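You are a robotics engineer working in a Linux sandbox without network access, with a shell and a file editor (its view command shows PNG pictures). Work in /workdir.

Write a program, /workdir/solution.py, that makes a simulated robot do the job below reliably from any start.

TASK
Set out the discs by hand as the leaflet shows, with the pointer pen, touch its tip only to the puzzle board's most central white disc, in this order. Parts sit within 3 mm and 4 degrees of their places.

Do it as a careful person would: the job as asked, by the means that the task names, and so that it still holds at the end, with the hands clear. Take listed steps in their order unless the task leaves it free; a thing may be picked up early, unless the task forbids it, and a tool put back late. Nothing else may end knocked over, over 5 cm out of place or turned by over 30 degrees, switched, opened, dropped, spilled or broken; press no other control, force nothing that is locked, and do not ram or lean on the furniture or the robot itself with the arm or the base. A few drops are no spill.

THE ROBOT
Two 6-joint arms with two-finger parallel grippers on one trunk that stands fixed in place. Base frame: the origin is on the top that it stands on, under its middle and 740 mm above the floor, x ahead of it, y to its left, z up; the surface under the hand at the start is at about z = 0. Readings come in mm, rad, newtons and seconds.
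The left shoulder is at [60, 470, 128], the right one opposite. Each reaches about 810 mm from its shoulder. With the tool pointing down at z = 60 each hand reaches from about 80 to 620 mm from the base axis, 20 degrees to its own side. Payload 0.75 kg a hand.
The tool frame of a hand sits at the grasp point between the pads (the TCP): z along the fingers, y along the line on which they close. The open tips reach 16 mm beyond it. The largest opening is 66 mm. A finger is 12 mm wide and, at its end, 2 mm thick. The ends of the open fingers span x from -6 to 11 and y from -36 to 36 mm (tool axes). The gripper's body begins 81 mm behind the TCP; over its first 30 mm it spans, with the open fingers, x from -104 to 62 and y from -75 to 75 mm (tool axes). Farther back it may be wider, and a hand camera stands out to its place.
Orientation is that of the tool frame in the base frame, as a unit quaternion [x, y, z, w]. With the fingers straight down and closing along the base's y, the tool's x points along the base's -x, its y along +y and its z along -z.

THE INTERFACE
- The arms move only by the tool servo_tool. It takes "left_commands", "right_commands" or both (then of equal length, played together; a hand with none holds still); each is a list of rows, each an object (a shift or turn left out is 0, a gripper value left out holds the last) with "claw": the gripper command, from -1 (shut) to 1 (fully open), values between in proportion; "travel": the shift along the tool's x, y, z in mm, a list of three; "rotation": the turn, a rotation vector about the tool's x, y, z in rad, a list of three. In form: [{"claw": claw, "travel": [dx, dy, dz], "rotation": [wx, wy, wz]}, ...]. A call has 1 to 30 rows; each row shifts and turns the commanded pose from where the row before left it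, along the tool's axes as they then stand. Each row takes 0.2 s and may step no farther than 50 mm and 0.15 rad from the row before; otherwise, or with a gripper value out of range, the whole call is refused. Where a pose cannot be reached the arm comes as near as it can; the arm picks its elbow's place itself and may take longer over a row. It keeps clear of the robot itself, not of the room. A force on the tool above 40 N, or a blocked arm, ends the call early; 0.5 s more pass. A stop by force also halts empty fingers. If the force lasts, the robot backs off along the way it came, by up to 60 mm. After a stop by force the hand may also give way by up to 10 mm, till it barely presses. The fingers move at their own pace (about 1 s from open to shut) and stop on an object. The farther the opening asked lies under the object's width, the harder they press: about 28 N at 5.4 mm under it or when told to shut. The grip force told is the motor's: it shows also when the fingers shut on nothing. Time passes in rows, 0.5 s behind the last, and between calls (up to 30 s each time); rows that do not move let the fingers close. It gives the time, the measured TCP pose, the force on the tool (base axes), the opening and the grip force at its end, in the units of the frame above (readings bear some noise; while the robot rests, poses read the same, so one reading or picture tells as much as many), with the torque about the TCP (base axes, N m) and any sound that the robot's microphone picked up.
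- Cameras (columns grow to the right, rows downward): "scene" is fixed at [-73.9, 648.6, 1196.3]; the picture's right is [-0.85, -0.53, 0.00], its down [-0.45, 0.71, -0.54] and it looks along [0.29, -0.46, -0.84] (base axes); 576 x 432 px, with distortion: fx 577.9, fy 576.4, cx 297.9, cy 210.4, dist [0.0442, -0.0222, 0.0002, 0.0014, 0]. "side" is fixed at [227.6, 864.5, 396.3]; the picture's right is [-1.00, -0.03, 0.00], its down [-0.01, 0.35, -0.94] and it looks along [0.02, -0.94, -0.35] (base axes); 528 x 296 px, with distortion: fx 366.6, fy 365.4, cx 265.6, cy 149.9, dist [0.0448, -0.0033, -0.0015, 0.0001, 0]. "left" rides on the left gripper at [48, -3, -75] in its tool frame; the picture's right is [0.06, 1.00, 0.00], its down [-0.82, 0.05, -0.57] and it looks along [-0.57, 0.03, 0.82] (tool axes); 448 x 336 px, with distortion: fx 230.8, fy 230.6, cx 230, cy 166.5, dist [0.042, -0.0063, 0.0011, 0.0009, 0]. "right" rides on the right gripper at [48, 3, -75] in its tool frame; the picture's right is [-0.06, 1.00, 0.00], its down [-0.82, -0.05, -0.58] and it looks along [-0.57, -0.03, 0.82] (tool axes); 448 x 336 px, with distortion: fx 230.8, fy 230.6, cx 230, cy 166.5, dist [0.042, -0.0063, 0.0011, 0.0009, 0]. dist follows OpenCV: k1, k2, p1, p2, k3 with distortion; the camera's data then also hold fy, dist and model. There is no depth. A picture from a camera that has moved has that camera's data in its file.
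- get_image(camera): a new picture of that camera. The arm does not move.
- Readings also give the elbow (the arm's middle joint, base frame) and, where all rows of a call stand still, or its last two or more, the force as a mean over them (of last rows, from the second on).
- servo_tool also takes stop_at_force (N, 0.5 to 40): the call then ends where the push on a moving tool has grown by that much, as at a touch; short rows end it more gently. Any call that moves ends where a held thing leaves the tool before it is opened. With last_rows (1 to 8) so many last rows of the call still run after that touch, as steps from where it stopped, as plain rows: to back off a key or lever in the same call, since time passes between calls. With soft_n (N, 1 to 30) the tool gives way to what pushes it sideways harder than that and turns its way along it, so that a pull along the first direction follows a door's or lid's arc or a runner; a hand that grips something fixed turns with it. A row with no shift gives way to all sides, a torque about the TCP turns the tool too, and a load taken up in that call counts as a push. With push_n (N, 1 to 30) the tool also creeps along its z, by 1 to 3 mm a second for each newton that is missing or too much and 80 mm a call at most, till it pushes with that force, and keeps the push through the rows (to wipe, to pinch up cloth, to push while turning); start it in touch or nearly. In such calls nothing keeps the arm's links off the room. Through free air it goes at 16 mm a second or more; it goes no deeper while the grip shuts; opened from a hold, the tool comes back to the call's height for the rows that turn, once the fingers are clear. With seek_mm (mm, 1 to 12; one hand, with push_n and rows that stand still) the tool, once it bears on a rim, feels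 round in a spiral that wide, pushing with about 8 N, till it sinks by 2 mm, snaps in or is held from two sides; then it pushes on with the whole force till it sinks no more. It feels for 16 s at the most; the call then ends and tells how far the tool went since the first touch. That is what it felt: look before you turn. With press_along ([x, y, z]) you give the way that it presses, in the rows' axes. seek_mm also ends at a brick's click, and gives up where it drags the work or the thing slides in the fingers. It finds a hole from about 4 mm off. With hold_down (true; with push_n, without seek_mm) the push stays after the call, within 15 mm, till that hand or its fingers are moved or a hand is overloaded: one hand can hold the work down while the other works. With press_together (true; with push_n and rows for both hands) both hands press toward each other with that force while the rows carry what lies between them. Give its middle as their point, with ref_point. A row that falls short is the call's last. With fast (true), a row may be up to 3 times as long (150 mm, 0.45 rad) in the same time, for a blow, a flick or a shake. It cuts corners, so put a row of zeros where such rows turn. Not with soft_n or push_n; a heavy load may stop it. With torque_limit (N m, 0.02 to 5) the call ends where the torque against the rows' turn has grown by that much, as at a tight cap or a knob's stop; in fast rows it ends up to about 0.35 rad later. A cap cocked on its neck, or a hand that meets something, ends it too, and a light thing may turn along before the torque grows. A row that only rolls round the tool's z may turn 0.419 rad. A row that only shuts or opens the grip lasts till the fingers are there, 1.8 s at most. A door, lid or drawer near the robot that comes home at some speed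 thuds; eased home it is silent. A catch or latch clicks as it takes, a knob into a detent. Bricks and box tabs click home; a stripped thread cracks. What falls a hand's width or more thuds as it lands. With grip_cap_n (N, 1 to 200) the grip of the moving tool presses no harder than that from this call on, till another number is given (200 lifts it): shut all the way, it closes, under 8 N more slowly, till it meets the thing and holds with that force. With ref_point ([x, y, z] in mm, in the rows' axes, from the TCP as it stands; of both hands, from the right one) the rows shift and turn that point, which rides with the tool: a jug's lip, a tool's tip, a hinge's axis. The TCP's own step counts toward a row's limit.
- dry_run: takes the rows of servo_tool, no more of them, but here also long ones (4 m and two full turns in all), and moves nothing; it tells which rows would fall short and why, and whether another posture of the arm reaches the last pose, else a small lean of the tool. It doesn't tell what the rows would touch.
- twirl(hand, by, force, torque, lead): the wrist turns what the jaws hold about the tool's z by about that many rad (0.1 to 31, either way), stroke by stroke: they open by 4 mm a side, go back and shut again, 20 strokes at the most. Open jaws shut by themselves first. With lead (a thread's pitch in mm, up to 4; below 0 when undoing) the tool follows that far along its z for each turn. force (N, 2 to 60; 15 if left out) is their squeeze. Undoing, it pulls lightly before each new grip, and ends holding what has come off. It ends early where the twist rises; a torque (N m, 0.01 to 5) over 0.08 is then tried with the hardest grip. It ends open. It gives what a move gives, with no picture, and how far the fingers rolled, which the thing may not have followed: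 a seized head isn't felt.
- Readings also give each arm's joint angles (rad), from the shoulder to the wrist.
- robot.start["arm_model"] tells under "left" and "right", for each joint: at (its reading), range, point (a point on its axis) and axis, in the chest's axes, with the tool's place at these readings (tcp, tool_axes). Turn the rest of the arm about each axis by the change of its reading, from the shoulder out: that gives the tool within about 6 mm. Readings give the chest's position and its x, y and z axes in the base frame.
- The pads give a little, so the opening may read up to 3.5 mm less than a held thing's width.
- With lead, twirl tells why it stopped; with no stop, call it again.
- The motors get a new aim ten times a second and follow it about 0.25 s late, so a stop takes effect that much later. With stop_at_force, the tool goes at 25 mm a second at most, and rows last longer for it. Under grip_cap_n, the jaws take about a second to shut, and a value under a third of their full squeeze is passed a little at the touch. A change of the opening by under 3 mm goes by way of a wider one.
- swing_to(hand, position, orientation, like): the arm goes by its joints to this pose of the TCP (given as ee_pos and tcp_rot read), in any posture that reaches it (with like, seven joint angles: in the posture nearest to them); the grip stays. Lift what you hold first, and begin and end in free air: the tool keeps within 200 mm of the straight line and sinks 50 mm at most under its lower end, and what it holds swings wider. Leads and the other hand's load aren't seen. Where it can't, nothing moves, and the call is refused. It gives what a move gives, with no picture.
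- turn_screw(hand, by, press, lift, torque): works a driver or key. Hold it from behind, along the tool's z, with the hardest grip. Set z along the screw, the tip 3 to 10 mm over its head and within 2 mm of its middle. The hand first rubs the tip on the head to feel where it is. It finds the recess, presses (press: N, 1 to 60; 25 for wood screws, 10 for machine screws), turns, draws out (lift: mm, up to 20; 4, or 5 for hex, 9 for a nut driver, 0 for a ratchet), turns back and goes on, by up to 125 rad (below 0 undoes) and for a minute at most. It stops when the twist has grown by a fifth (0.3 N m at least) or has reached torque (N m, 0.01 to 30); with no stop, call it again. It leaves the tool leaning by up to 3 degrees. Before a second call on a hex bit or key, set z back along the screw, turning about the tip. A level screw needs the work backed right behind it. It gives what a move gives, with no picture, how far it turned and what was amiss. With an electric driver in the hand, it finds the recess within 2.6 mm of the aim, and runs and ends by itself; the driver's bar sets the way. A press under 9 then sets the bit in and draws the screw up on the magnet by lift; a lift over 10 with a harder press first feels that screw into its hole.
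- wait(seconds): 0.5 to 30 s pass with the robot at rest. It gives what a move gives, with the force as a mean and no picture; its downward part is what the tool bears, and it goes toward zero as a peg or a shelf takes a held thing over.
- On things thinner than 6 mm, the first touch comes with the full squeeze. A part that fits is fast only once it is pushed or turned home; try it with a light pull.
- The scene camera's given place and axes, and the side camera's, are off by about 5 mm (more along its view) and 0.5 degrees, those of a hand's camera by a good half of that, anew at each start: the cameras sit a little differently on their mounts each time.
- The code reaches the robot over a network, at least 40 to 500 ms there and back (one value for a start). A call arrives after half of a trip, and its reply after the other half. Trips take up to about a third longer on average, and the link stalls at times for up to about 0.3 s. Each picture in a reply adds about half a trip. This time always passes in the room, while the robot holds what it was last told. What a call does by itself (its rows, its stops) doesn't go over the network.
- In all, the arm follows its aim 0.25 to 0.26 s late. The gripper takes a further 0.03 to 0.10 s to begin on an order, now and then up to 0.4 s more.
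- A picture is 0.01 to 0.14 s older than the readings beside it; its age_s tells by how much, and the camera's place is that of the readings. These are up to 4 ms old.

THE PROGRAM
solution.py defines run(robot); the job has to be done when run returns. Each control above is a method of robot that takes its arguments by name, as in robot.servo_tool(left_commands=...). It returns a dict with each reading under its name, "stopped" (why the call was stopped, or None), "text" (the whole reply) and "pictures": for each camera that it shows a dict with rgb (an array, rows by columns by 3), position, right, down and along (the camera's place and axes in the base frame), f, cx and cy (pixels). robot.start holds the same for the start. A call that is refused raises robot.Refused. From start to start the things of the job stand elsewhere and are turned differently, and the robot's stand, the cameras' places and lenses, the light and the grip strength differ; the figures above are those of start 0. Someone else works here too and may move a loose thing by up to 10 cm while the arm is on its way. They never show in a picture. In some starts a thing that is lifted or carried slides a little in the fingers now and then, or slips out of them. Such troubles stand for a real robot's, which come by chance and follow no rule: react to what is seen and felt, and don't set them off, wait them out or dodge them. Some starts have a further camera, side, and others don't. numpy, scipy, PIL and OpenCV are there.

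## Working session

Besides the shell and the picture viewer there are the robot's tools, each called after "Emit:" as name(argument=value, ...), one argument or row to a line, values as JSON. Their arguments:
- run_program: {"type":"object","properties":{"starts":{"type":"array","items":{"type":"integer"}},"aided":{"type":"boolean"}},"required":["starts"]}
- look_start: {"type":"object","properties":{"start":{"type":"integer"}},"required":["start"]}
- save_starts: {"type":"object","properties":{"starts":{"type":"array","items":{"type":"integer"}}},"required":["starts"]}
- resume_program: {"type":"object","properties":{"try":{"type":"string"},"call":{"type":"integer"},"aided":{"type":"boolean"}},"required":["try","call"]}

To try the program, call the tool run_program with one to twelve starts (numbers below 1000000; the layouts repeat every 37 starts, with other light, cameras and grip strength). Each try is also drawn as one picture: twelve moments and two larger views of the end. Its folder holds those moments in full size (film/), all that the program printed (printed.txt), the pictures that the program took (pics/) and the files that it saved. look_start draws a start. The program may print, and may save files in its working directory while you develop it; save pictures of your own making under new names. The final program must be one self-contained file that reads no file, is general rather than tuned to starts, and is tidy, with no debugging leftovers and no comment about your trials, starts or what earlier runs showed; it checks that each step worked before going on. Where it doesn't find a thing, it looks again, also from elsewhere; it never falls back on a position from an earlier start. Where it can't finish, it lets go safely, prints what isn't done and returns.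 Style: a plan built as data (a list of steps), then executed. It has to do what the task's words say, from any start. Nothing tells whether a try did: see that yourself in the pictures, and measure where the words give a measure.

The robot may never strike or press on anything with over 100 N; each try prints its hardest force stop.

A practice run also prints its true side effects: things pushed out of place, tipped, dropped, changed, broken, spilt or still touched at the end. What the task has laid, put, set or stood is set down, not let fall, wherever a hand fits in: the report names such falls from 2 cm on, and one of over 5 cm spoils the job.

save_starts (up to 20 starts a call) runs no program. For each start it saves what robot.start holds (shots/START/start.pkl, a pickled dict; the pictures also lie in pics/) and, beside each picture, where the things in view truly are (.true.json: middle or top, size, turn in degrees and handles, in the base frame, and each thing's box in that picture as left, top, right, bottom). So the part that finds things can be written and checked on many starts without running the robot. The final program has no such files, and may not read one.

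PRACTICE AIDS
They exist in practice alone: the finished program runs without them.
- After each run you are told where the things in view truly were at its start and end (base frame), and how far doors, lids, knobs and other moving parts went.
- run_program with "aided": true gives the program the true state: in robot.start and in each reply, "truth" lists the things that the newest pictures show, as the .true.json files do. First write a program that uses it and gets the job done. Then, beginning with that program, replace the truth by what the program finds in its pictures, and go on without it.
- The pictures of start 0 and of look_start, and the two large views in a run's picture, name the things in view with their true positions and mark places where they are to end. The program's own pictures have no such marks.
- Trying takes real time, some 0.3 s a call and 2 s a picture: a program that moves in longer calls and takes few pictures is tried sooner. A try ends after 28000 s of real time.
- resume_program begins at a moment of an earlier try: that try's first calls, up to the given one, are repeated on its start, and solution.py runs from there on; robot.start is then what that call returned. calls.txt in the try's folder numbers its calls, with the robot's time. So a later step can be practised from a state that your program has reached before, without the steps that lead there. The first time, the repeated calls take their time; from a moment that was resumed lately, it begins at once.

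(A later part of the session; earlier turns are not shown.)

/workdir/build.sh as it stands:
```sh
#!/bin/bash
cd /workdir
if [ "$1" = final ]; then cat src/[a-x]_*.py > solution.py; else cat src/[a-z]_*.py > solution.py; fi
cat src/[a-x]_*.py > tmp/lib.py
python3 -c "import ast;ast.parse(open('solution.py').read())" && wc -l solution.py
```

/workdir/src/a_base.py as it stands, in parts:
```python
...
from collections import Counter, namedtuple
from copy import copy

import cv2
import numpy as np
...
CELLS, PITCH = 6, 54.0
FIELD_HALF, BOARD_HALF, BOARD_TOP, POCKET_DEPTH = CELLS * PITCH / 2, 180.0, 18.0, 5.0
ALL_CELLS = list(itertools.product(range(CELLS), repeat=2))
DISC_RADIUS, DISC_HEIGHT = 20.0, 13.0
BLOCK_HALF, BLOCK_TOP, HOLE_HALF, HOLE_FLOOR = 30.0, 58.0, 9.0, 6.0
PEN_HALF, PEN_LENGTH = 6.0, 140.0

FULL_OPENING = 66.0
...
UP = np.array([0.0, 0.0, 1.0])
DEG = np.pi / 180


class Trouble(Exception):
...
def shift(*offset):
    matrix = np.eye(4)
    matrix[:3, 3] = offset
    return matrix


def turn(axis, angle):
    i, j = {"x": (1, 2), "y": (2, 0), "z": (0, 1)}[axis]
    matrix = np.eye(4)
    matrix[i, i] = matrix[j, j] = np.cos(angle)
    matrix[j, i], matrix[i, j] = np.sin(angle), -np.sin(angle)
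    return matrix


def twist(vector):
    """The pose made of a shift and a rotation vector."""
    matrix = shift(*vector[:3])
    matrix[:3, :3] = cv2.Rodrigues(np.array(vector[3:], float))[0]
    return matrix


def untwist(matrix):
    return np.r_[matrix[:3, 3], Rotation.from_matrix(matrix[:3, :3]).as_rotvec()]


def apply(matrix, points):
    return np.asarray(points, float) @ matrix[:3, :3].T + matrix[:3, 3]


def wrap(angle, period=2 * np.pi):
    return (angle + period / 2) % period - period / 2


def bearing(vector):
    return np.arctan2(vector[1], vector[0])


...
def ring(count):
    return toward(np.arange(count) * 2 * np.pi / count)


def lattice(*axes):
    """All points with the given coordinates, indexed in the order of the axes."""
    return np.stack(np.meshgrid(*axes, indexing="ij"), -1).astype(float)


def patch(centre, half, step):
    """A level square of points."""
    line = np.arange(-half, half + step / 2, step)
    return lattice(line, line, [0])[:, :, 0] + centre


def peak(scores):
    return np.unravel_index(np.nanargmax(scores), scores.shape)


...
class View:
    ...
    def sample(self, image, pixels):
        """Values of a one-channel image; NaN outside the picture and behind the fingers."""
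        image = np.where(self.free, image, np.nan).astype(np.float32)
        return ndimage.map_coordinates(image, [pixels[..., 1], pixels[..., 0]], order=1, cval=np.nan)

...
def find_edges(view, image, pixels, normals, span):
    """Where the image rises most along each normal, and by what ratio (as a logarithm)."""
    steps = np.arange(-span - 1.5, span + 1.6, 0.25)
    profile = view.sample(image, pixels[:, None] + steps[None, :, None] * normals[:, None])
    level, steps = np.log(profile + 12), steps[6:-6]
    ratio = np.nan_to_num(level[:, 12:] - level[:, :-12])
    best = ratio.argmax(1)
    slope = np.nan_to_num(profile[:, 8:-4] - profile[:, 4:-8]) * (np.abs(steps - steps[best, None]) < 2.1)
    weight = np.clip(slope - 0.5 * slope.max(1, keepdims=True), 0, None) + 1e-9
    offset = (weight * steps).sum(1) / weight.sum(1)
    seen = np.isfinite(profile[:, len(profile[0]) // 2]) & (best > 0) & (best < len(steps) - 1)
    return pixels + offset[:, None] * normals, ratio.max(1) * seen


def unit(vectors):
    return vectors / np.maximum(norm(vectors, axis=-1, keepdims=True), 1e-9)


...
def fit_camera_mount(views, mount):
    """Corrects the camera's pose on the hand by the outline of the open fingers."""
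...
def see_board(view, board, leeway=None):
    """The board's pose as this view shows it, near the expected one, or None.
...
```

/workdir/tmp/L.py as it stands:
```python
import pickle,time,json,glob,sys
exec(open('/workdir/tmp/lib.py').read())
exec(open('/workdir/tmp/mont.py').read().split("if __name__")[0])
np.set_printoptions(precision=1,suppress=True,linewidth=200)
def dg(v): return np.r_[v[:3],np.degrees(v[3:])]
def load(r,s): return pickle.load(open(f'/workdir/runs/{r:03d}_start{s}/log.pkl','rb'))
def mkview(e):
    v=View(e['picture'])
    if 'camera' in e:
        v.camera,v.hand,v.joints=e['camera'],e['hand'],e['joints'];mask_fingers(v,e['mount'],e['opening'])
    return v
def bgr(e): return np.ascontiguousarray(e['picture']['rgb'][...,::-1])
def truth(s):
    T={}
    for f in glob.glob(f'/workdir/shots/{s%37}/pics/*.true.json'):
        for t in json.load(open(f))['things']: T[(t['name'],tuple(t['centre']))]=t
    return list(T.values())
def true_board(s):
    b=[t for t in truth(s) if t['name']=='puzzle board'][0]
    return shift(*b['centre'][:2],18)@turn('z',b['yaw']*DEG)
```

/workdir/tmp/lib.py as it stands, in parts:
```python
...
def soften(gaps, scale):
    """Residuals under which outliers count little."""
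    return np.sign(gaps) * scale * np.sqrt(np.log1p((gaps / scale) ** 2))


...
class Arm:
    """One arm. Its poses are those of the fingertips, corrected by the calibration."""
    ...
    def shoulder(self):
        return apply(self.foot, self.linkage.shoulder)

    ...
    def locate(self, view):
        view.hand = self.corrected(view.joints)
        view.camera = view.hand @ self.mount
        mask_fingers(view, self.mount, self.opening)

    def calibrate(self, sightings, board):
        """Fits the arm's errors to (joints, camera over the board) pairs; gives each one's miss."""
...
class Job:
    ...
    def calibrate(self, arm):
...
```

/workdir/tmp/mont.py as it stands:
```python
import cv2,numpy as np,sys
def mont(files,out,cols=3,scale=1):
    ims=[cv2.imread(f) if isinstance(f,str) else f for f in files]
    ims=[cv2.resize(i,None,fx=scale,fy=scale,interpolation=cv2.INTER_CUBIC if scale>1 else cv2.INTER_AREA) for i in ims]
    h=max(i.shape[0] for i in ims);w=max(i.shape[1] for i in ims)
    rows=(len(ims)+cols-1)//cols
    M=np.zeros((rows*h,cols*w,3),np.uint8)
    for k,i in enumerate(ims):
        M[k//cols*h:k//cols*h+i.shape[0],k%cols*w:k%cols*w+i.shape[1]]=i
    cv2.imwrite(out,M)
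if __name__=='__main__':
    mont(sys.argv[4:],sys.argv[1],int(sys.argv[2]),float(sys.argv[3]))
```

Emit:
run_program(
  starts=[1,25,33,35],
)

```text
start 1: the program ran to its end; ended at 126 s after 81 calls; force stops 0; side effects: none; picture: runs/008_start1/film.png
truly, at the start (base frame, mm): puzzle board middle [302.0, 61.0, 9.0], turned -92.0 degrees; puzzle disc middle [204.0, -187.0, 7.0], turned -88.0 degrees; puzzle disc middle [73.0, 208.0, 7.0], turned -119.0 degrees; puzzle disc middle [251.0, 319.0, 7.0], turned -75.0 degrees; puzzle disc middle [358.0, -351.0, 7.0], turned 107.0 degrees; puzzle disc middle [337.0, 343.0, 7.0], turned 18.0 degrees; puzzle disc middle [341.0, -216.0, 7.0], turned -81.0 degrees; puzzle disc middle [185.0, 488.0, 7.0], turned -29.0 degrees; pointer pen middle [459.0, -271.0, 76.0], turned -92.0 degrees; pen block middle [461.0, -266.0, 29.0], turned -92.0 degrees; leaflet middle [634.0, 148.0, 133.0], turned -95.0 degrees
truly, at the end (base frame, mm): puzzle board middle [302.0, 61.0, 9.0], turned -92.0 degrees; puzzle disc middle [204.0, -187.0, 7.0], turned -88.0 degrees; puzzle disc middle [73.0, 208.0, 7.0], turned -119.0 degrees; puzzle disc middle [251.0, 319.0, 7.0], turned -75.0 degrees; puzzle disc middle [358.0, -351.0, 7.0], turned 107.0 degrees; puzzle disc middle [337.0, 343.0, 7.0], turned 18.0 degrees; puzzle disc middle [341.0, -216.0, 7.0], turned -81.0 degrees; puzzle disc middle [185.0, 488.0, 7.0], turned -29.0 degrees; pointer pen middle [459.0, -271.0, 76.0], turned -92.0 degrees; pen block middle [461.0, -266.0, 29.0], turned -92.0 degrees
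left mount [ 1.4  3.1  1.9 -0.  -0.  -0.2]
[0.4 0.5 0.1 0.3 0.1 0.2 0.2 0.3] [ 0.3 -0.5  0.2 -2.6  1.2  5.9] [ 49.8 465.7 129.7]
right mount [ 0.7 -0.9  1.2 -0.   0.3  0. ]
[0.4 0.  0.2 0.2 0.1 0.2 0.1 0.2] [ 1.7  0.2 -0.3 -2.5 -0.9  2.3] [  48.7 -475.9  129.4]
calls 81 cpu 4

start 25: the program ran to its end; ended at 102 s after 81 calls; force stops 0; side effects: none; picture: runs/008_start25/film.png
truly, at the start (base frame, mm): puzzle board middle [361.0, -18.0, 9.0], turned -90.0 degrees; puzzle disc middle [249.0, -246.0, 7.0], turned -70.0 degrees; puzzle disc middle [228.0, 235.0, 7.0], turned -150.0 degrees; puzzle disc middle [443.0, 358.0, 7.0], turned -55.0 degrees; puzzle disc middle [450.0, -457.0, 7.0], turned -16.0 degrees; puzzle disc middle [354.0, 209.0, 7.0], turned 6.0 degrees; puzzle disc middle [428.0, -280.0, 7.0], turned -162.0 degrees; puzzle disc middle [288.0, 362.0, 7.0], turned -23.0 degrees; pointer pen middle [265.0, -361.0, 76.0], turned -53.0 degrees; pen block middle [263.0, -356.0, 29.0], turned -53.0 degrees
truly, at the end (base frame, mm): puzzle board middle [361.0, -18.0, 9.0], turned -90.0 degrees; puzzle disc middle [249.0, -246.0, 7.0], turned -70.0 degrees; puzzle disc middle [228.0, 235.0, 7.0], turned -150.0 degrees; puzzle disc middle [443.0, 358.0, 7.0], turned -55.0 degrees; puzzle disc middle [450.0, -457.0, 7.0], turned -16.0 degrees; puzzle disc middle [354.0, 209.0, 7.0], turned 6.0 degrees; puzzle disc middle [428.0, -280.0, 7.0], turned -162.0 degrees; puzzle disc middle [288.0, 362.0, 7.0], turned -23.0 degrees; pointer pen middle [265.0, -361.0, 76.0], turned -53.0 degrees; pen block middle [263.0, -356.0, 29.0], turned -53.0 degrees
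left mount [ 3.2 -2.6  1.4 -0.   0.  -0.1]
[0.1 0.4 0.3 0.  0.1 0.2 0.2 0.3] [ 1.  -0.   0.3 -0.7 -2.1 -3.2] [ 89.4 483.1 130.3]
right mount [ 2.8  1.9 -7.2 -0.   0.1 -0.2]
[0.2 0.2 0.1 0.2 0.1 0.2 0.2 0.2] [-2.5  0.1  0.3  3.1 -0.3 -3.2] [  77.1 -460.5  130.1]
calls 81 cpu 5

start 33: the program ran to its end; ended at 112 s after 81 calls; force stops 0; side effects: none; picture: runs/008_start33/film.png
truly, at the start (base frame, mm): puzzle board middle [337.0, 69.0, 9.0], turned -85.0 degrees; puzzle disc middle [184.0, -165.0, 7.0], turned -96.0 degrees; puzzle disc middle [88.0, 268.0, 7.0], turned 175.0 degrees; puzzle disc middle [162.0, 356.0, 7.0], turned -130.0 degrees; puzzle disc middle [223.0, -273.0, 7.0], turned 136.0 degrees; puzzle disc middle [446.0, 344.0, 7.0], turned -124.0 degrees; puzzle disc middle [291.0, -203.0, 7.0], turned 167.0 degrees; puzzle disc middle [82.0, 353.0, 7.0], turned -84.0 degrees; pointer pen middle [374.0, -293.0, 76.0], turned -60.0 degrees; pen block middle [373.0, -288.0, 29.0], turned -60.0 degrees; leaflet middle [655.0, 153.0, 133.0], turned -88.0 degrees
truly, at the end (base frame, mm): puzzle board middle [337.0, 69.0, 9.0], turned -85.0 degrees; puzzle disc middle [184.0, -165.0, 7.0], turned -96.0 degrees; puzzle disc middle [88.0, 268.0, 7.0], turned 175.0 degrees; puzzle disc middle [162.0, 356.0, 7.0], turned -130.0 degrees; puzzle disc middle [223.0, -273.0, 7.0], turned 136.0 degrees; puzzle disc middle [446.0, 344.0, 7.0], turned -124.0 degrees; puzzle disc middle [291.0, -203.0, 7.0], turned 167.0 degrees; puzzle disc middle [82.0, 353.0, 7.0], turned -84.0 degrees; pointer pen middle [374.0, -293.0, 76.0], turned -60.0 degrees; pen block middle [373.0, -288.0, 29.0], turned -60.0 degrees
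left mount [ 3.8 -1.2 -2.5 -0.   0.   0.2]
[0.3 0.3 0.2 0.2 0.3 0.1 0.2 0.3] [-0.5  0.3 -0.2  2.3  0.4 -2.1] [ 70.7 484.4 129.5]
right mount [-0.9  0.3  5.4  0.   0.  -0. ]
[0.2 0.4 0.1 0.2 0.1 0.2 0.4 0.1] [ 0.2 -0.3 -0.6 -0.5 -0.8  3.2] [  50.9 -453.4  129.6]
calls 81 cpu 4

start 35: the program ran to its end; ended at 100 s after 81 calls; force stops 0; side effects: none; picture: runs/008_start35/film.png
truly, at the start (base frame, mm): puzzle board middle [245.0, -80.0, 9.0], turned -89.0 degrees; puzzle disc middle [-3.0, -248.0, 7.0], turned -106.0 degrees; puzzle disc middle [156.0, 162.0, 7.0], turned -137.0 degrees; puzzle disc middle [224.0, 234.0, 7.0], turned -69.0 degrees; puzzle disc middle [208.0, -469.0, 7.0], turned 163.0 degrees; puzzle disc middle [235.0, 152.0, 7.0], turned -7.0 degrees; puzzle disc middle [218.0, -318.0, 7.0], turned 17.0 degrees; puzzle disc middle [28.0, 156.0, 7.0], turned 117.0 degrees; pointer pen middle [281.0, -435.0, 76.0], turned -83.0 degrees; pen block middle [282.0, -430.0, 29.0], turned -83.0 degrees; leaflet middle [560.0, -111.0, 133.0], turned -94.0 degrees
truly, at the end (base frame, mm): puzzle board middle [245.0, -80.0, 9.0], turned -89.0 degrees; puzzle disc middle [-3.0, -248.0, 7.0], turned -106.0 degrees; puzzle disc middle [156.0, 162.0, 7.0], turned -137.0 degrees; puzzle disc middle [224.0, 234.0, 7.0], turned -69.0 degrees; puzzle disc middle [208.0, -469.0, 7.0], turned 163.0 degrees; puzzle disc middle [235.0, 152.0, 7.0], turned -7.0 degrees; puzzle disc middle [218.0, -318.0, 7.0], turned 17.0 degrees; puzzle disc middle [28.0, 156.0, 7.0], turned 117.0 degrees; pointer pen middle [281.0, -435.0, 76.0], turned -83.0 degrees; pen block middle [282.0, -430.0, 29.0], turned -83.0 degrees
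left mount [ 1.4 -4.6 -0.5  0.  -0.  -0.1]
[0.3 0.4 0.3 0.1 0.1 0.1 0.2 0.3] [ 0.1  0.3 -0.1  1.3 -0.5 -0.1] [ 63.7 467.5 129.6]
right mount [ 0.7  4.5 -0.7  0.   0.3  0.1]
[0.2 0.1 0.1 0.2 0.3 0.2 0.1 0.1] [-0.6  0.   0.2  0.6  0.2  1. ] [  73.1 -471.6  129.2]
calls 81 cpu 4
```

```bash
cd /workdir; python3 - <<'E'
exec(open('/workdir/tmp/L.py').read())
ims=[]
for s,h in ((1,'right'),(25,'right'),(33,'left'),(35,'right')):
    D=load(8,s);E=[e for e in D['log'] if e['kind']=='look' and e['arm']==h][8:]
    ims+=[bgr(e) for e in E]
mont(ims,'tmp/m.png',5,0.8)
E
```

```text
(no output)
```

View /workdir/tmp/m.png

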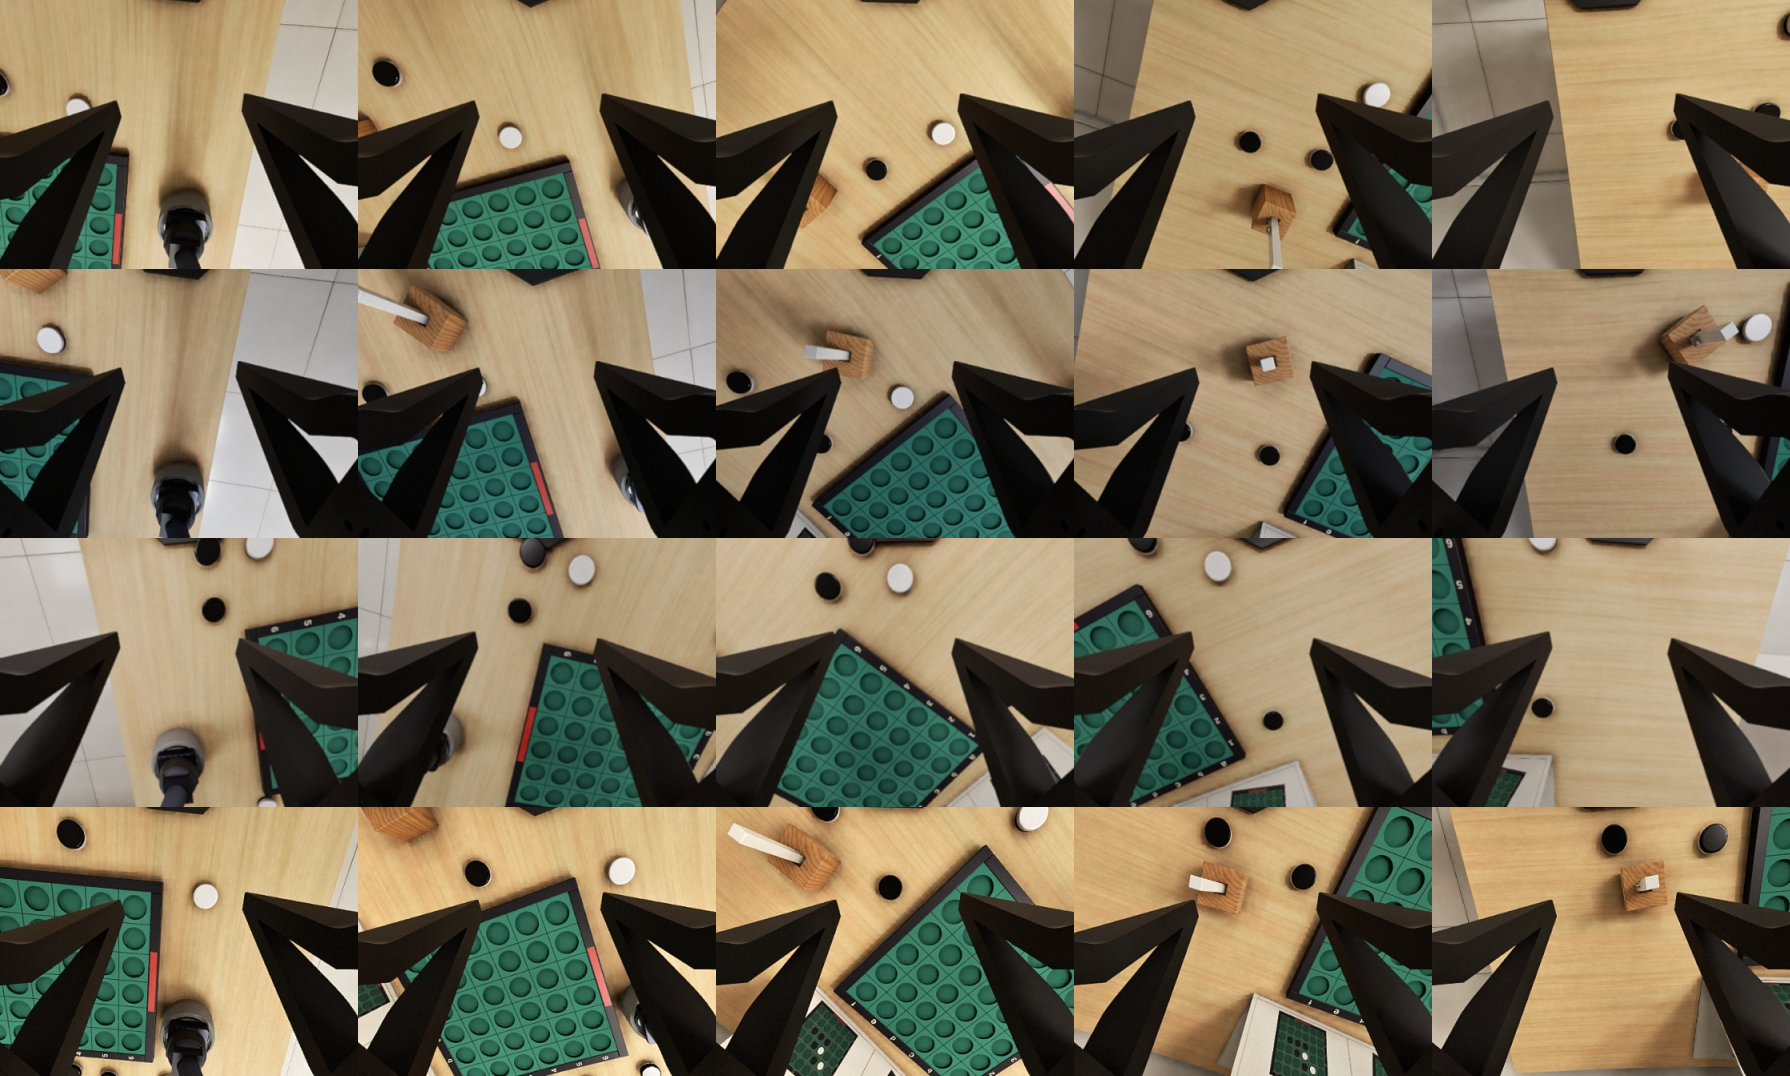

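```bash
cd /workdir; python3 - <<'E'
exec(open('/workdir/tmp/L.py').read())
ims=[]
for s,h,k in ((1,'right',3),(25,'right',4),(33,'right',3),(35,'right',2)):
    D=load(8,s);e=[e for e in D['log'] if e['kind']=='look' and e['arm']==h][8+k]
    v=mkview(e);L=np.log(v.rgb+8)
    ims.append(bgr(e))
    for c,g in ((L[...,0]-L[...,1],600),(L[...,0]-L[...,2],250),(v.rgb[...,0]-v.rgb[...,1],4)):
        c=c-np.median(c[v.free]);ims.append(np.repeat(np.uint8(np.clip(110+g*c,0,255))[...,None],3,2))
mont(ims,'tmp/m.png',4,0.9)
E
```

```text
(no output)
```

View /workdir/tmp/m.png

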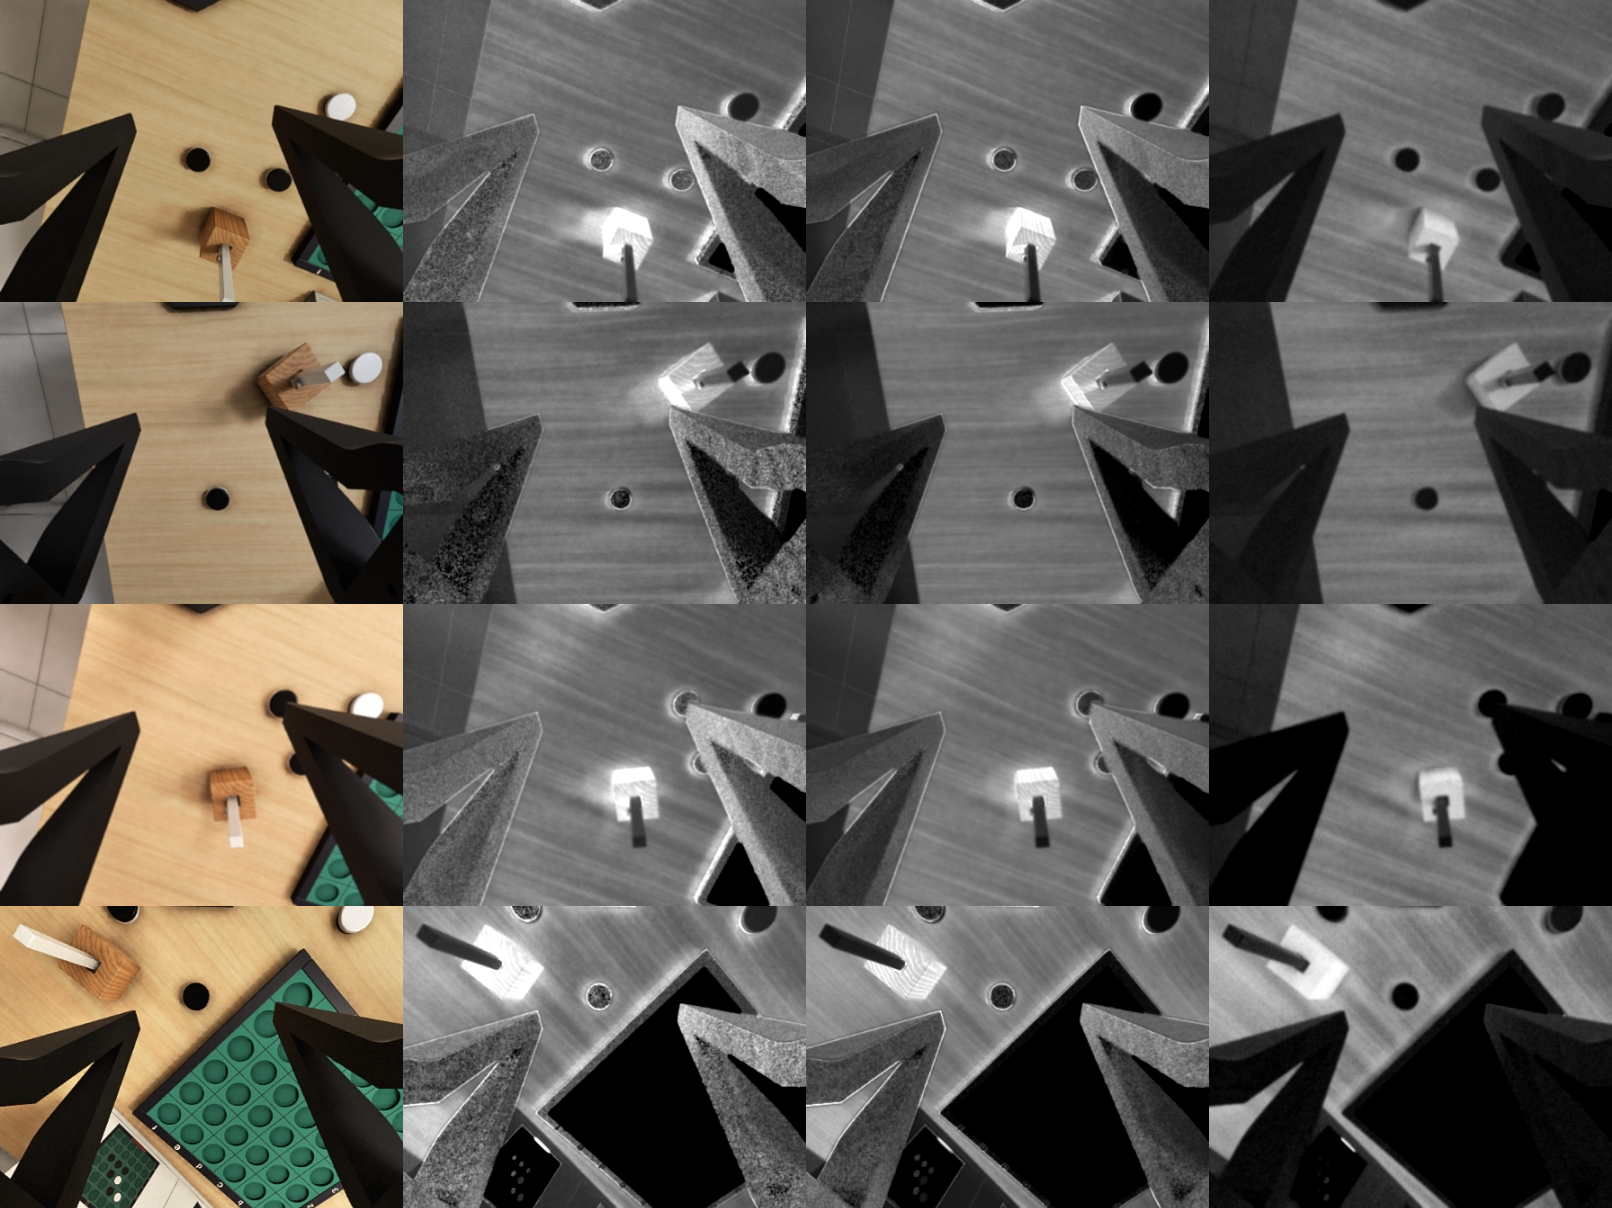

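```bash
cd /workdir; cat > src/b_disc.py <<'E'


# ---------------------------------------------------------------- seeing the loose things

class Disc:
    """A loose disc: its upper colour, and the pose of its middle with z toward that colour."""

    def __init__(self, colour, pose):
        self.colour, self.pose, self.at = colour, pose, pose[:3, 3]


def disc_outline(eye):
    """Points and tangents of the outline of a disc's upper half, anticlockwise for the eye."""
    radial = ring(48)
    side_shows = (radial @ eye > DISC_RADIUS)[:, None]
    return radial * DISC_RADIUS + np.where(side_shows, 0, UP * DISC_HEIGHT / 2), np.cross(UP, radial)


def box_outline(half, eye):
    """Points and tangents of a box's outline, anticlockwise for the eye."""
    faces = np.r_[np.eye(3), -np.eye(3)]
    front = faces @ eye > np.abs(faces) @ half
    points, tangents = [], []
    for shown, hidden in itertools.product(faces[front], faces[~front]):
        along = np.cross(shown, hidden)
        if along.any():
            count = int(5 + norm(along * half) / 6)
            points.extend((shown + hidden + np.linspace(-0.8, 0.8, count)[:, None] * along) * half)
            tangents.extend([along] * count)
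    return np.array(points), np.array(tangents)


def warmth(rgb):
    """High on the pen's block, middling on the table and in its shadows, low on the pen."""
    return np.clip(15 + 300 * (rgb[..., 0] - rgb[..., 1]) / (rgb[..., 0] + 120), 0, None)


# A shape shows in one channel, which rises (1) or falls (-1) outward across its outline.
Shape = namedtuple("Shape", "outline channel outward")
DISCS = {"white": Shape(disc_outline, lambda rgb: rgb.min(-1), -1),
         "black": Shape(disc_outline, lambda rgb: rgb.max(-1), 1)}
BLOCK = Shape(partial(box_outline, BLOCK_HALF), warmth, -1)
PEN = Shape(partial(box_outline, PEN_HALF), warmth, 1)


def soften(gaps, scale):
    """Residuals under which outliers count little."""
    return np.sign(gaps) * scale * np.sqrt(np.log1p((gaps / scale) ** 2))


def fit_shape(views, shape, guess, spread, spans=(5.0, 2.5, 1.2)):
    """Fits a thing's pose to its outline; gives it with the share of the outline that agrees.

    The spread tells how far the guess may be off: three shifts and three turns in its own frame.
    """
    images = [shape.channel(view.rgb) for view in views]
    change = np.zeros(6)
    for span in spans:
        pose, edges, shown = guess @ twist(change * spread), [], 0
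        for view, image in zip(views, images):
            points, tangents = shape.outline(apply(inv(pose), view.camera[:3, 3]))
            pixels = view.pixels(apply(pose, points))
            along = unit(view.pixels(apply(pose, points + tangents)) - pixels)
            normals = np.c_[-along[:, 1], along[:, 0]]
            reach = max(2, round(span * view.focal[0] / norm(view.camera[:3, 3] - pose[:3, 3])))
            found, ratio = find_edges(view, image, pixels, shape.outward * normals, reach)
            edges.append((view, points[ratio > 0.1], found[ratio > 0.1], normals[ratio > 0.1]))
            shown += np.isfinite(view.sample(image, pixels + 2 * normals)).sum()

        def misfit(vector):
            moved = guess @ twist(vector * spread)
            gaps = [((view.pixels(apply(moved, points)) - found) * normals).sum(1)
                    for view, points, found, normals in edges]
            return np.r_[soften(np.concatenate(gaps), 0.3 * span), vector]

        fit = least_squares(misfit, change, ftol=1e-4)
        change = fit.x
    agreeing = (np.abs(fit.fun[:-6]) < soften(1.0, 0.3 * spans[-1])).sum()
    return guess @ twist(change * spread), agreeing / max(shown, 26)


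def shows(view, point, radius):
    """Whether a view shows most of a level circle, and steeply enough to measure it."""
    rim = view.sample(view.rgb[..., 0], view.pixels(point + ring(12) * radius))
    return np.isfinite(rim).mean() > 0.7 and unit(view.camera[:3, 3] - point)[2] > np.cos(50 * DEG)


def spot_discs(view):
    """Rough discs for the round, untinted blobs of a disc's size."""
    step = 2.5
    ground = patch((*view.camera[:2, 3], DISC_HEIGHT), 1.1 * view.camera[2, 3], step)
    colours = view.colours(view.pixels(ground))
    tinted = ndimage.uniform_filter(1.0 * (np.ptp(colours, axis=-1) > 0.3 * colours.max(-1) + 8), 9)
    for colour, least in (("white", 0.1), ("black", 0.25)):
        level = -DISCS[colour].outward * np.log(DISCS[colour].channel(colours) + 12)
        level = np.pad(level, 14, constant_values=np.nan)

        def around(radius):
            moves = (-ring(24)[:, :2] * radius / step).round().astype(int)
            return np.array([np.roll(level, move, (0, 1))[14:-14, 14:-14] for move in moves])

        contrast = np.minimum(around(14), around(6)) - np.fmin(around(25), around(29))
        score = np.sort(np.nan_to_num(contrast, nan=-1), 0)[5] * (tinted < 0.4)
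        labels, count = ndimage.label(score > least)
        for blob in (labels == label for label in range(1, count + 1)):
            if blob.sum() >= 5:
                yield Disc(colour, shift(*np.average(ground[blob], 0, score[blob])[:2], DISC_HEIGHT / 2))


def spot_block(views):
    """A rough pose of the pen's block, up to quarter turns."""
    step = 3.0
    ground = lattice(np.arange(-60, 700, step), np.arange(-620, 620, step), [BLOCK_TOP])[:, :, 0]
    evidence = np.zeros(ground.shape[:2], np.float32)
    for view in views:
        image = warmth(view.rgb)
        ratio = view.sample(image, view.pixels(ground)) / max(np.quantile(image[view.free], 0.8), 25)
        evidence += np.nan_to_num(np.clip(ratio - 1.05, 0, 0.3))
    best = (-np.inf, None)
    for yaw in np.arange(-45, 45, 5) * DEG:
        reach = np.abs(apply(turn("z", -yaw), patch((0, 0, 0), 60, step))).max(-1) / BLOCK_HALF[0]
        inside, outside = (reach > 0.4) & (reach < 1), (reach >= 1) & (reach < 1.4)
        score = cv2.filter2D(evidence, -1, inside / inside.sum() - outside / outside.sum())
        if score.max() > best[0]:
            best = (score.max(), shift(*ground[peak(score)][:2], BLOCK_HALF[2]) @ turn("z", yaw))
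    return best[1]
E
python3 - <<'E'
p='/workdir/src/a_base.py';s=open(p).read()
s=s.replace("""BLOCK_HALF, BLOCK_TOP, HOLE_HALF, HOLE_FLOOR = 30.0, 58.0, 9.0, 6.0
PEN_HALF, PEN_LENGTH = 6.0, 140.0
""","""BLOCK_HALF, BLOCK_TOP, HOLE_FLOOR = np.array([30.0, 30.0, 29.0]), 58.0, 6.0
PEN_HALF = np.array([6.0, 6.0, 70.0])
""").replace("from copy import copy\n","from copy import copy\nfrom functools import partial\n").replace("180.0, 18.0, 5.0","180.0, 16.5, 5.0")
open(p,'w').write(s)
E
./build.sh; python3 - <<'E'
exec(open('/workdir/tmp/L.py').read())
for s in (1,25,33,35):
    D=load(8,s);W=true_board(s)@inv(D['board']);T=truth(s)
    def err(p,name):
        p=apply(W,p);t=min([t for t in T if t['name']==name],key=lambda t:norm(p-t['centre']));return p-t['centre'],t
    for h in('left','right'):
        V=[mkview(e) for e in D['log'] if e['kind']=='look' and e['arm']==h][8:]
        for v in V:v.camera=shift(0,0,-1.5)@v.camera
        F=[];t=time.time();out=[];bad=[]
        for v in V:
            for d in spot_discs(v):
                if any(norm(d.at-f.at)<25 for f in F):continue
                U=[u for u in V if shows(u,d.at,22)]
                if not U:continue
                P,q=fit_shape(U,DISCS[d.colour],d.pose,(6,6,3,0,0,0))
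                if q>.7:F.append(Disc(d.colour,P));out.append(f"{d.colour[0]}{len(U)} {q:.2f} {err(P[:3,3],'puzzle disc')[0]}")
                else:bad.append(round(float(q),2))
        print(s,h,*out,bad,round(time.time()-t,1))
    b=spot_block(V);U=[u for u in V if shows(u,b[:3,3],30)]
    P,q=fit_shape(U,BLOCK,b,(8,8,1,0,0,.3),(10,5,2.5));e,t=err(P[:3,3],'pen block')
    print('  block',err(b[:3,3],'pen block')[0],e,round(q,2),np.degrees(wrap(bearing((W@P)[:3,0])-t['yaw']*DEG,np.pi/2)).round(1))
    Q,q=fit_shape(U,PEN,P@shift(0,0,47),(3,3,1,.04,.04,.03),(6,3,1.5));print('  pen',err(Q[:3,3],'pointer pen')[0],round(q,2),dg(untwist(inv(P)@Q)))
E
```

```text
900 solution.py
1 left w5 0.92 [ 0.  -0.4 -1.8] b3 0.83 [-0.6 -0.4 -3.6] b2 0.81 [ 0.4 -0.2 -3.5] [0.33, 0.46, 0.29, 0.22, 0.19, 0.19, 0.25, 0.22, 0.36, 0.46, 0.15] 1.2
1 right w2 0.81 [-0.2  0.2 -2.2] b2 0.83 [ 1.  -1.4 -3.5] b1 0.88 [ 0.2 -1.1 -2.5] [0.33, 0.38, 0.33, 0.32, 0.38, 0.29, 0.31] 0.9
  block [-40.9  -5.    0. ] [-36.9  -8.8  -0. ] 0.16 25.6
  pen [-34.8  -4.   -0. ] 0.02 [ 0.  -0.3 47.   0.   0.   0. ]
25 left b3 0.85 [-2.2 -1.2 -3.8] b4 0.95 [-1.9 -0.5 -4.3] b2 1.04 [ 0.1 -0.9 -4.9] w2 0.97 [-1.2  1.1 -2.9] [0.46, 0.33, 0.27, 0.16, 0.32, 0.33, 0.26, 0.25] 1.1
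25 right w3 0.85 [ 1.  -0.1 -3.2] b1 0.83 [ 2.1 -0.5 -2.2] b1 0.96 [ 3.9 -0.4 -2.7] [0.5, 0.24, 0.4, 0.21, 0.32, 0.3, 0.31, 0.31, 0.26, 0.34, 0.33, 0.24] 1.2
  block [ 2.9 -2.6  0. ] [ 1.6 -1.2 -1.3] 0.87 -0.1
  pen [-0.8  2.1 -0.8] 0.58 [-1.3 -1.1 47.5  1.6 -0.9 -0.6]
33 left w3 0.94 [ 1.2  1.5 -0.9] b3 0.70 [ 1.3  1.7 -3.4] b2 0.70 [ 1.5 -1.3 -2.4] [0.48, 0.29, 0.19, 0.19, 0.27, 0.69, 0.48, 0.69, 0.42, 0.21, 0.22, 0.23, 0.31, 0.14, 0.2] 1.3
33 right w2 0.95 [-1.5  2.4 -2.2] [0.35, 0.31, 0.21, 0.67, 0.55, 0.47, 0.26, 0.23, 0.67, 0.28, 0.27, 0.57, 0.28, 0.27, 0.23, 0.33, 0.25, 0.23, 0.24, 0.21, 0.33, 0.47] 1.4
  block [-35.7 -16.    0. ] [-33.1 -22.5  -0.1] 0.14 17.2
  pen [-33.8 -16.4  -0.1] 0.13 [-0.6  1.1 47.   0.6  1.5  0.3]
35 left w3 0.84 [ 0.6  0.2 -1.3] b2 0.93 [ 0.7 -1.2 -4.5] [0.35, 0.56, 0.25, 0.46, 0.65, 0.36, 0.27, 0.26, 0.67, 0.19, 0.18, 0.65, 0.17, 0.24, 0.29, 0.27, 0.67] 1.1
35 right w2 0.85 [-0.8  0.7 -2.6] b5 0.94 [-1.3  0.1 -2.9] b2 0.99 [-1.6 -1.  -4. ] [0.4, 0.17, 0.21, 0.33, 0.4, 0.2, 0.2, 0.19, 0.23, 0.18, 0.26, 0.21] 1.3
  block [-0.   1.7  0. ] [-1.  -0.2 -1.4] 0.83 -1.0
  pen [-1.   1.7 -0.5] 0.78 [-1.4 -3.  47.9  1.5 -1.7 -1.5]
```

```bash
cd /workdir; python3 - <<'E'
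exec(open('/workdir/tmp/L.py').read())
ims=[]
for s in (1,25,33,35):
    D=load(8,s);W=true_board(s)@inv(D['board']);T=truth(s);row=[]
    for e in [e for e in D['log'] if e['kind']=='look' and e['arm']=='right'][8:]+[e for e in D['log'] if e['kind']=='look' and e['arm']=='left'][8:]:
        v=mkview(e)
        for t in T:
            if t['name']!='puzzle disc':continue
            p=apply(inv(W),t['centre'])
            if not shows(v,p,25):continue
            u=v.pixels(p);ang=np.degrees(np.arccos(unit(v.camera[:3,3]-p)[2]))
            im=cv2.resize(cv2.getRectSubPix(bgr(e),(50,50),(float(round(u[0]))+.5,float(round(u[1]))+.5)),None,fx=3,fy=3,interpolation=cv2.INTER_CUBIC)
            cv2.putText(im,f'{ang:.0f}',(2,12),0,.45,(255,0,0));row.append((t['tilt']>90,ang,im))
    row.sort(key=lambda r:r[:2]);ims+=[row[i][2] for i in np.linspace(0,len(row)-1,11).astype(int)]
mont(ims,'tmp/m.png',11,1)
E
```

```text
(no output)
```

View /workdir/tmp/m.png

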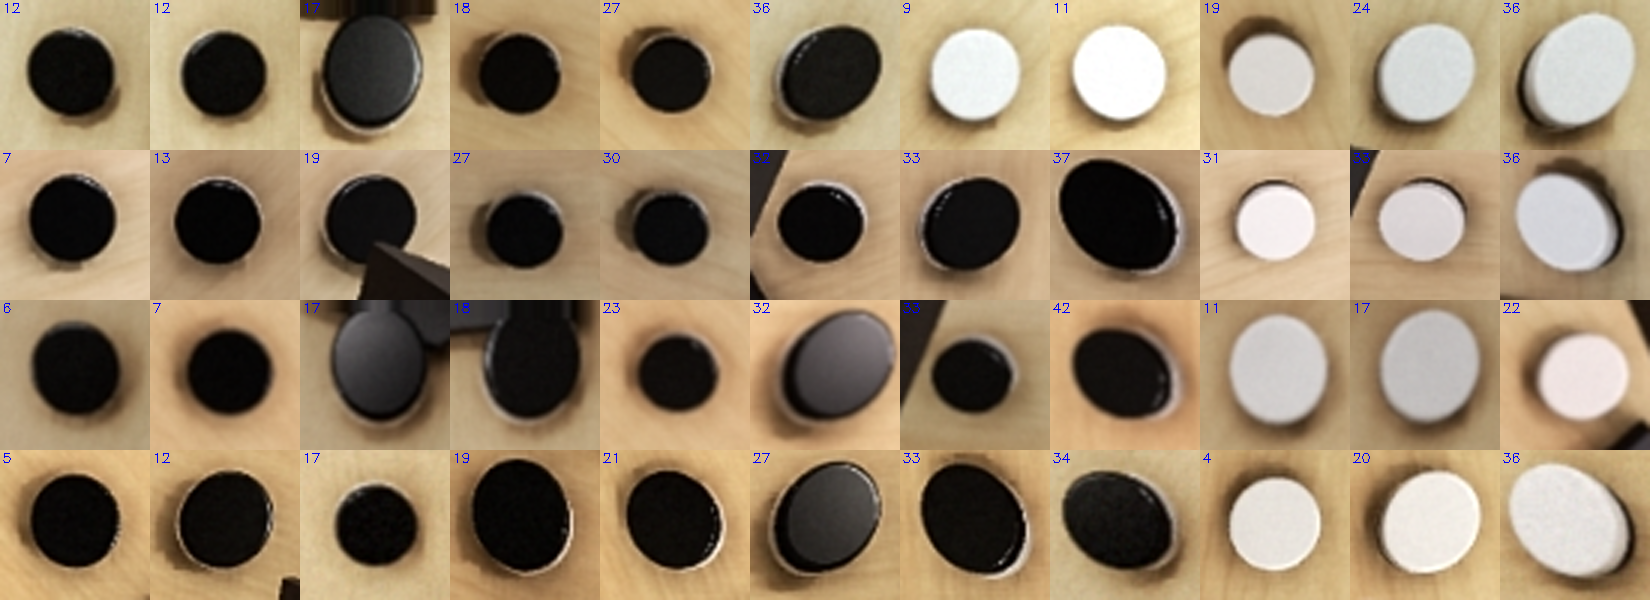

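```bash
cd /workdir; python3 - <<'E'
p='/workdir/src/a_base.py';s=open(p).read()
s=s.replace("    slope = np.nan_to_num(profile[:, 8:-4] - profile[:, 4:-8]) * (np.abs(steps - steps[best, None]) < 2.1)\n",
"    light = profile ** GAMMA\n    slope = np.nan_to_num(light[:, 8:-4] - light[:, 4:-8]) * (np.abs(steps - steps[best, None] - 0.5) < 2.6)\n")
s=s.replace("    steps = np.arange(-span - 1.5, span + 1.6, 0.25)\n","    steps = np.arange(-span - 3, span + 3.1, 0.25)\n")
s=s.replace("    ratio = np.nan_to_num(level[:, 12:] - level[:, :-12])\n","    ratio = np.nan_to_num(level[:, 12:] - level[:, :-12]) * (np.abs(steps + 0.5) < span + 0.6)\n")
s=s.replace("& (best > 0) & (best < len(steps) - 1)\n    return pixels","& (np.abs(steps[best] + 0.5) < span + 0.4)\n    return pixels")
s=s.replace("DEG = np.pi / 180\n","DEG = np.pi / 180\nGAMMA = 2.2\n").replace("180.0, 16.5, 5.0","180.0, 18.0, 5.0")
open(p,'w').write(s)
E
./build.sh; cat > tmp/t4.py <<'E'
exec(open('/workdir/tmp/L.py').read())
class R: pass
for GAMMA in (1.0,2.2):
  print('gamma',GAMMA)
  for s in (1,25,33,35):
    D=load(8,s);W=true_board(s)@inv(D['board']);T=truth(s)
    for h in('left','right'):
        r=R();r.start=D['start'];arm=Arm(r,h);views=[mkview(e) for e in D['log'] if e['kind']=='look' and e['arm']==h]
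        arm.mount=fit_camera_mount(views,arm.told_mount);S=[]
        for v in views[:8]:
            arm.locate(v);seen=see_board(v,D['board'],8)
            if seen is not None:S.append((v.joints,inv(seen)@v.camera))
        m=arm.calibrate(S,D['board'])
        for v in views:arm.locate(v)
        out=[]
        for t in T:
            if t['name']!='puzzle disc' or t['centre'][1]*arm.side<0:continue
            p=apply(inv(W),t['centre']);p[2]=6.5;U=[u for u in views if shows(u,p,22)]
            if not U:continue
            c='white' if t['tilt']>90 else 'black'
            P,q=fit_shape(U,DISCS[c],shift(*p),(6,6,5,0,0,0));z1=np.mean([fit_shape([u],DISCS[c],P,(30,30,30,0,0,0),(2.5,1.2))[0][2,3] for u in U])
            out.append(f"{c[0]}{len(U)} {q:.2f} z{P[2,3]:.1f}/{z1:.0f}")
        print(s,h[0],arm.shoulder[2].round(1),m.mean().round(2),*out,sep='  ')
E
python3 tmp/t4.py
```

```text
902 solution.py
gamma 1.0
1  l  129.7  0.28  b4 0.88 z4.6/-5  w7 0.84 z6.7/-1  b5 0.79 z5.3/-6  b1 0.82 z2.6/-1
1  r  129.4  0.19  w3 0.83 z6.5/-1  b2 0.83 z4.6/-7  b4 0.78 z5.0/-5
25  l  130.3  0.2  b4 0.93 z4.0/-3  w3 0.93 z5.5/-3  b5 0.95 z6.3/-3  b4 0.95 z4.1/-3
25  r  130.2  0.17  w4 0.84 z5.3/-4  b1 1.00 z2.5/-5  b3 0.88 z5.0/-8
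33  l  129.5  0.25  b4 0.69 z5.0/-7  w3 0.94 z7.5/2  b2 0.90 z1.1/-12  b2 0.84 z7.6/-3
33  r  129.6  0.22  w3 0.92 z6.8/1  b3 0.69 z6.6/-6  b4 0.63 z5.2/-10
35  l  129.6  0.22  b3 0.82 z5.5/-5  w4 0.86 z7.2/1  b4 0.84 z5.2/-5  b3 0.69 z6.1/-6
35  r  129.2  0.18  w3 0.77 z5.8/-4  b2 1.00 z3.9/-2  b8 0.96 z5.6/-1
gamma 2.2
1  l  129.5  0.27  b4 0.97 z7.0/7  w7 0.74 z6.1/-8  b5 0.97 z7.1/4  b1 0.80 z5.7/5
1  r  129.0  0.2  w3 0.78 z4.6/-8  b2 0.99 z6.7/5  b4 0.98 z6.6/5
25  l  129.9  0.19  b4 0.99 z4.8/7  w3 0.63 z4.7/-12  b5 0.98 z7.2/7  b4 0.96 z5.5/7
25  r  129.7  0.17  w4 0.74 z4.5/-12  b1 0.98 z8.8/10  b3 1.01 z6.7/4
33  l  129.2  0.24  b4 0.96 z8.4/6  w3 0.72 z6.1/-6  b2 1.05 z6.1/3  b2 0.81 z9.1/7
33  r  129.1  0.23  w3 0.78 z4.9/-7  b3 1.00 z7.7/6  b4 0.97 z6.7/3
35  l  129.2  0.21  b3 0.97 z7.6/7  w4 0.70 z6.9/-6  b4 0.99 z7.5/7  b3 0.94 z7.0/4
35  r  129.0  0.19  w3 0.74 z4.1/-11  b2 0.99 z6.3/6  b8 0.99 z6.5/7
```

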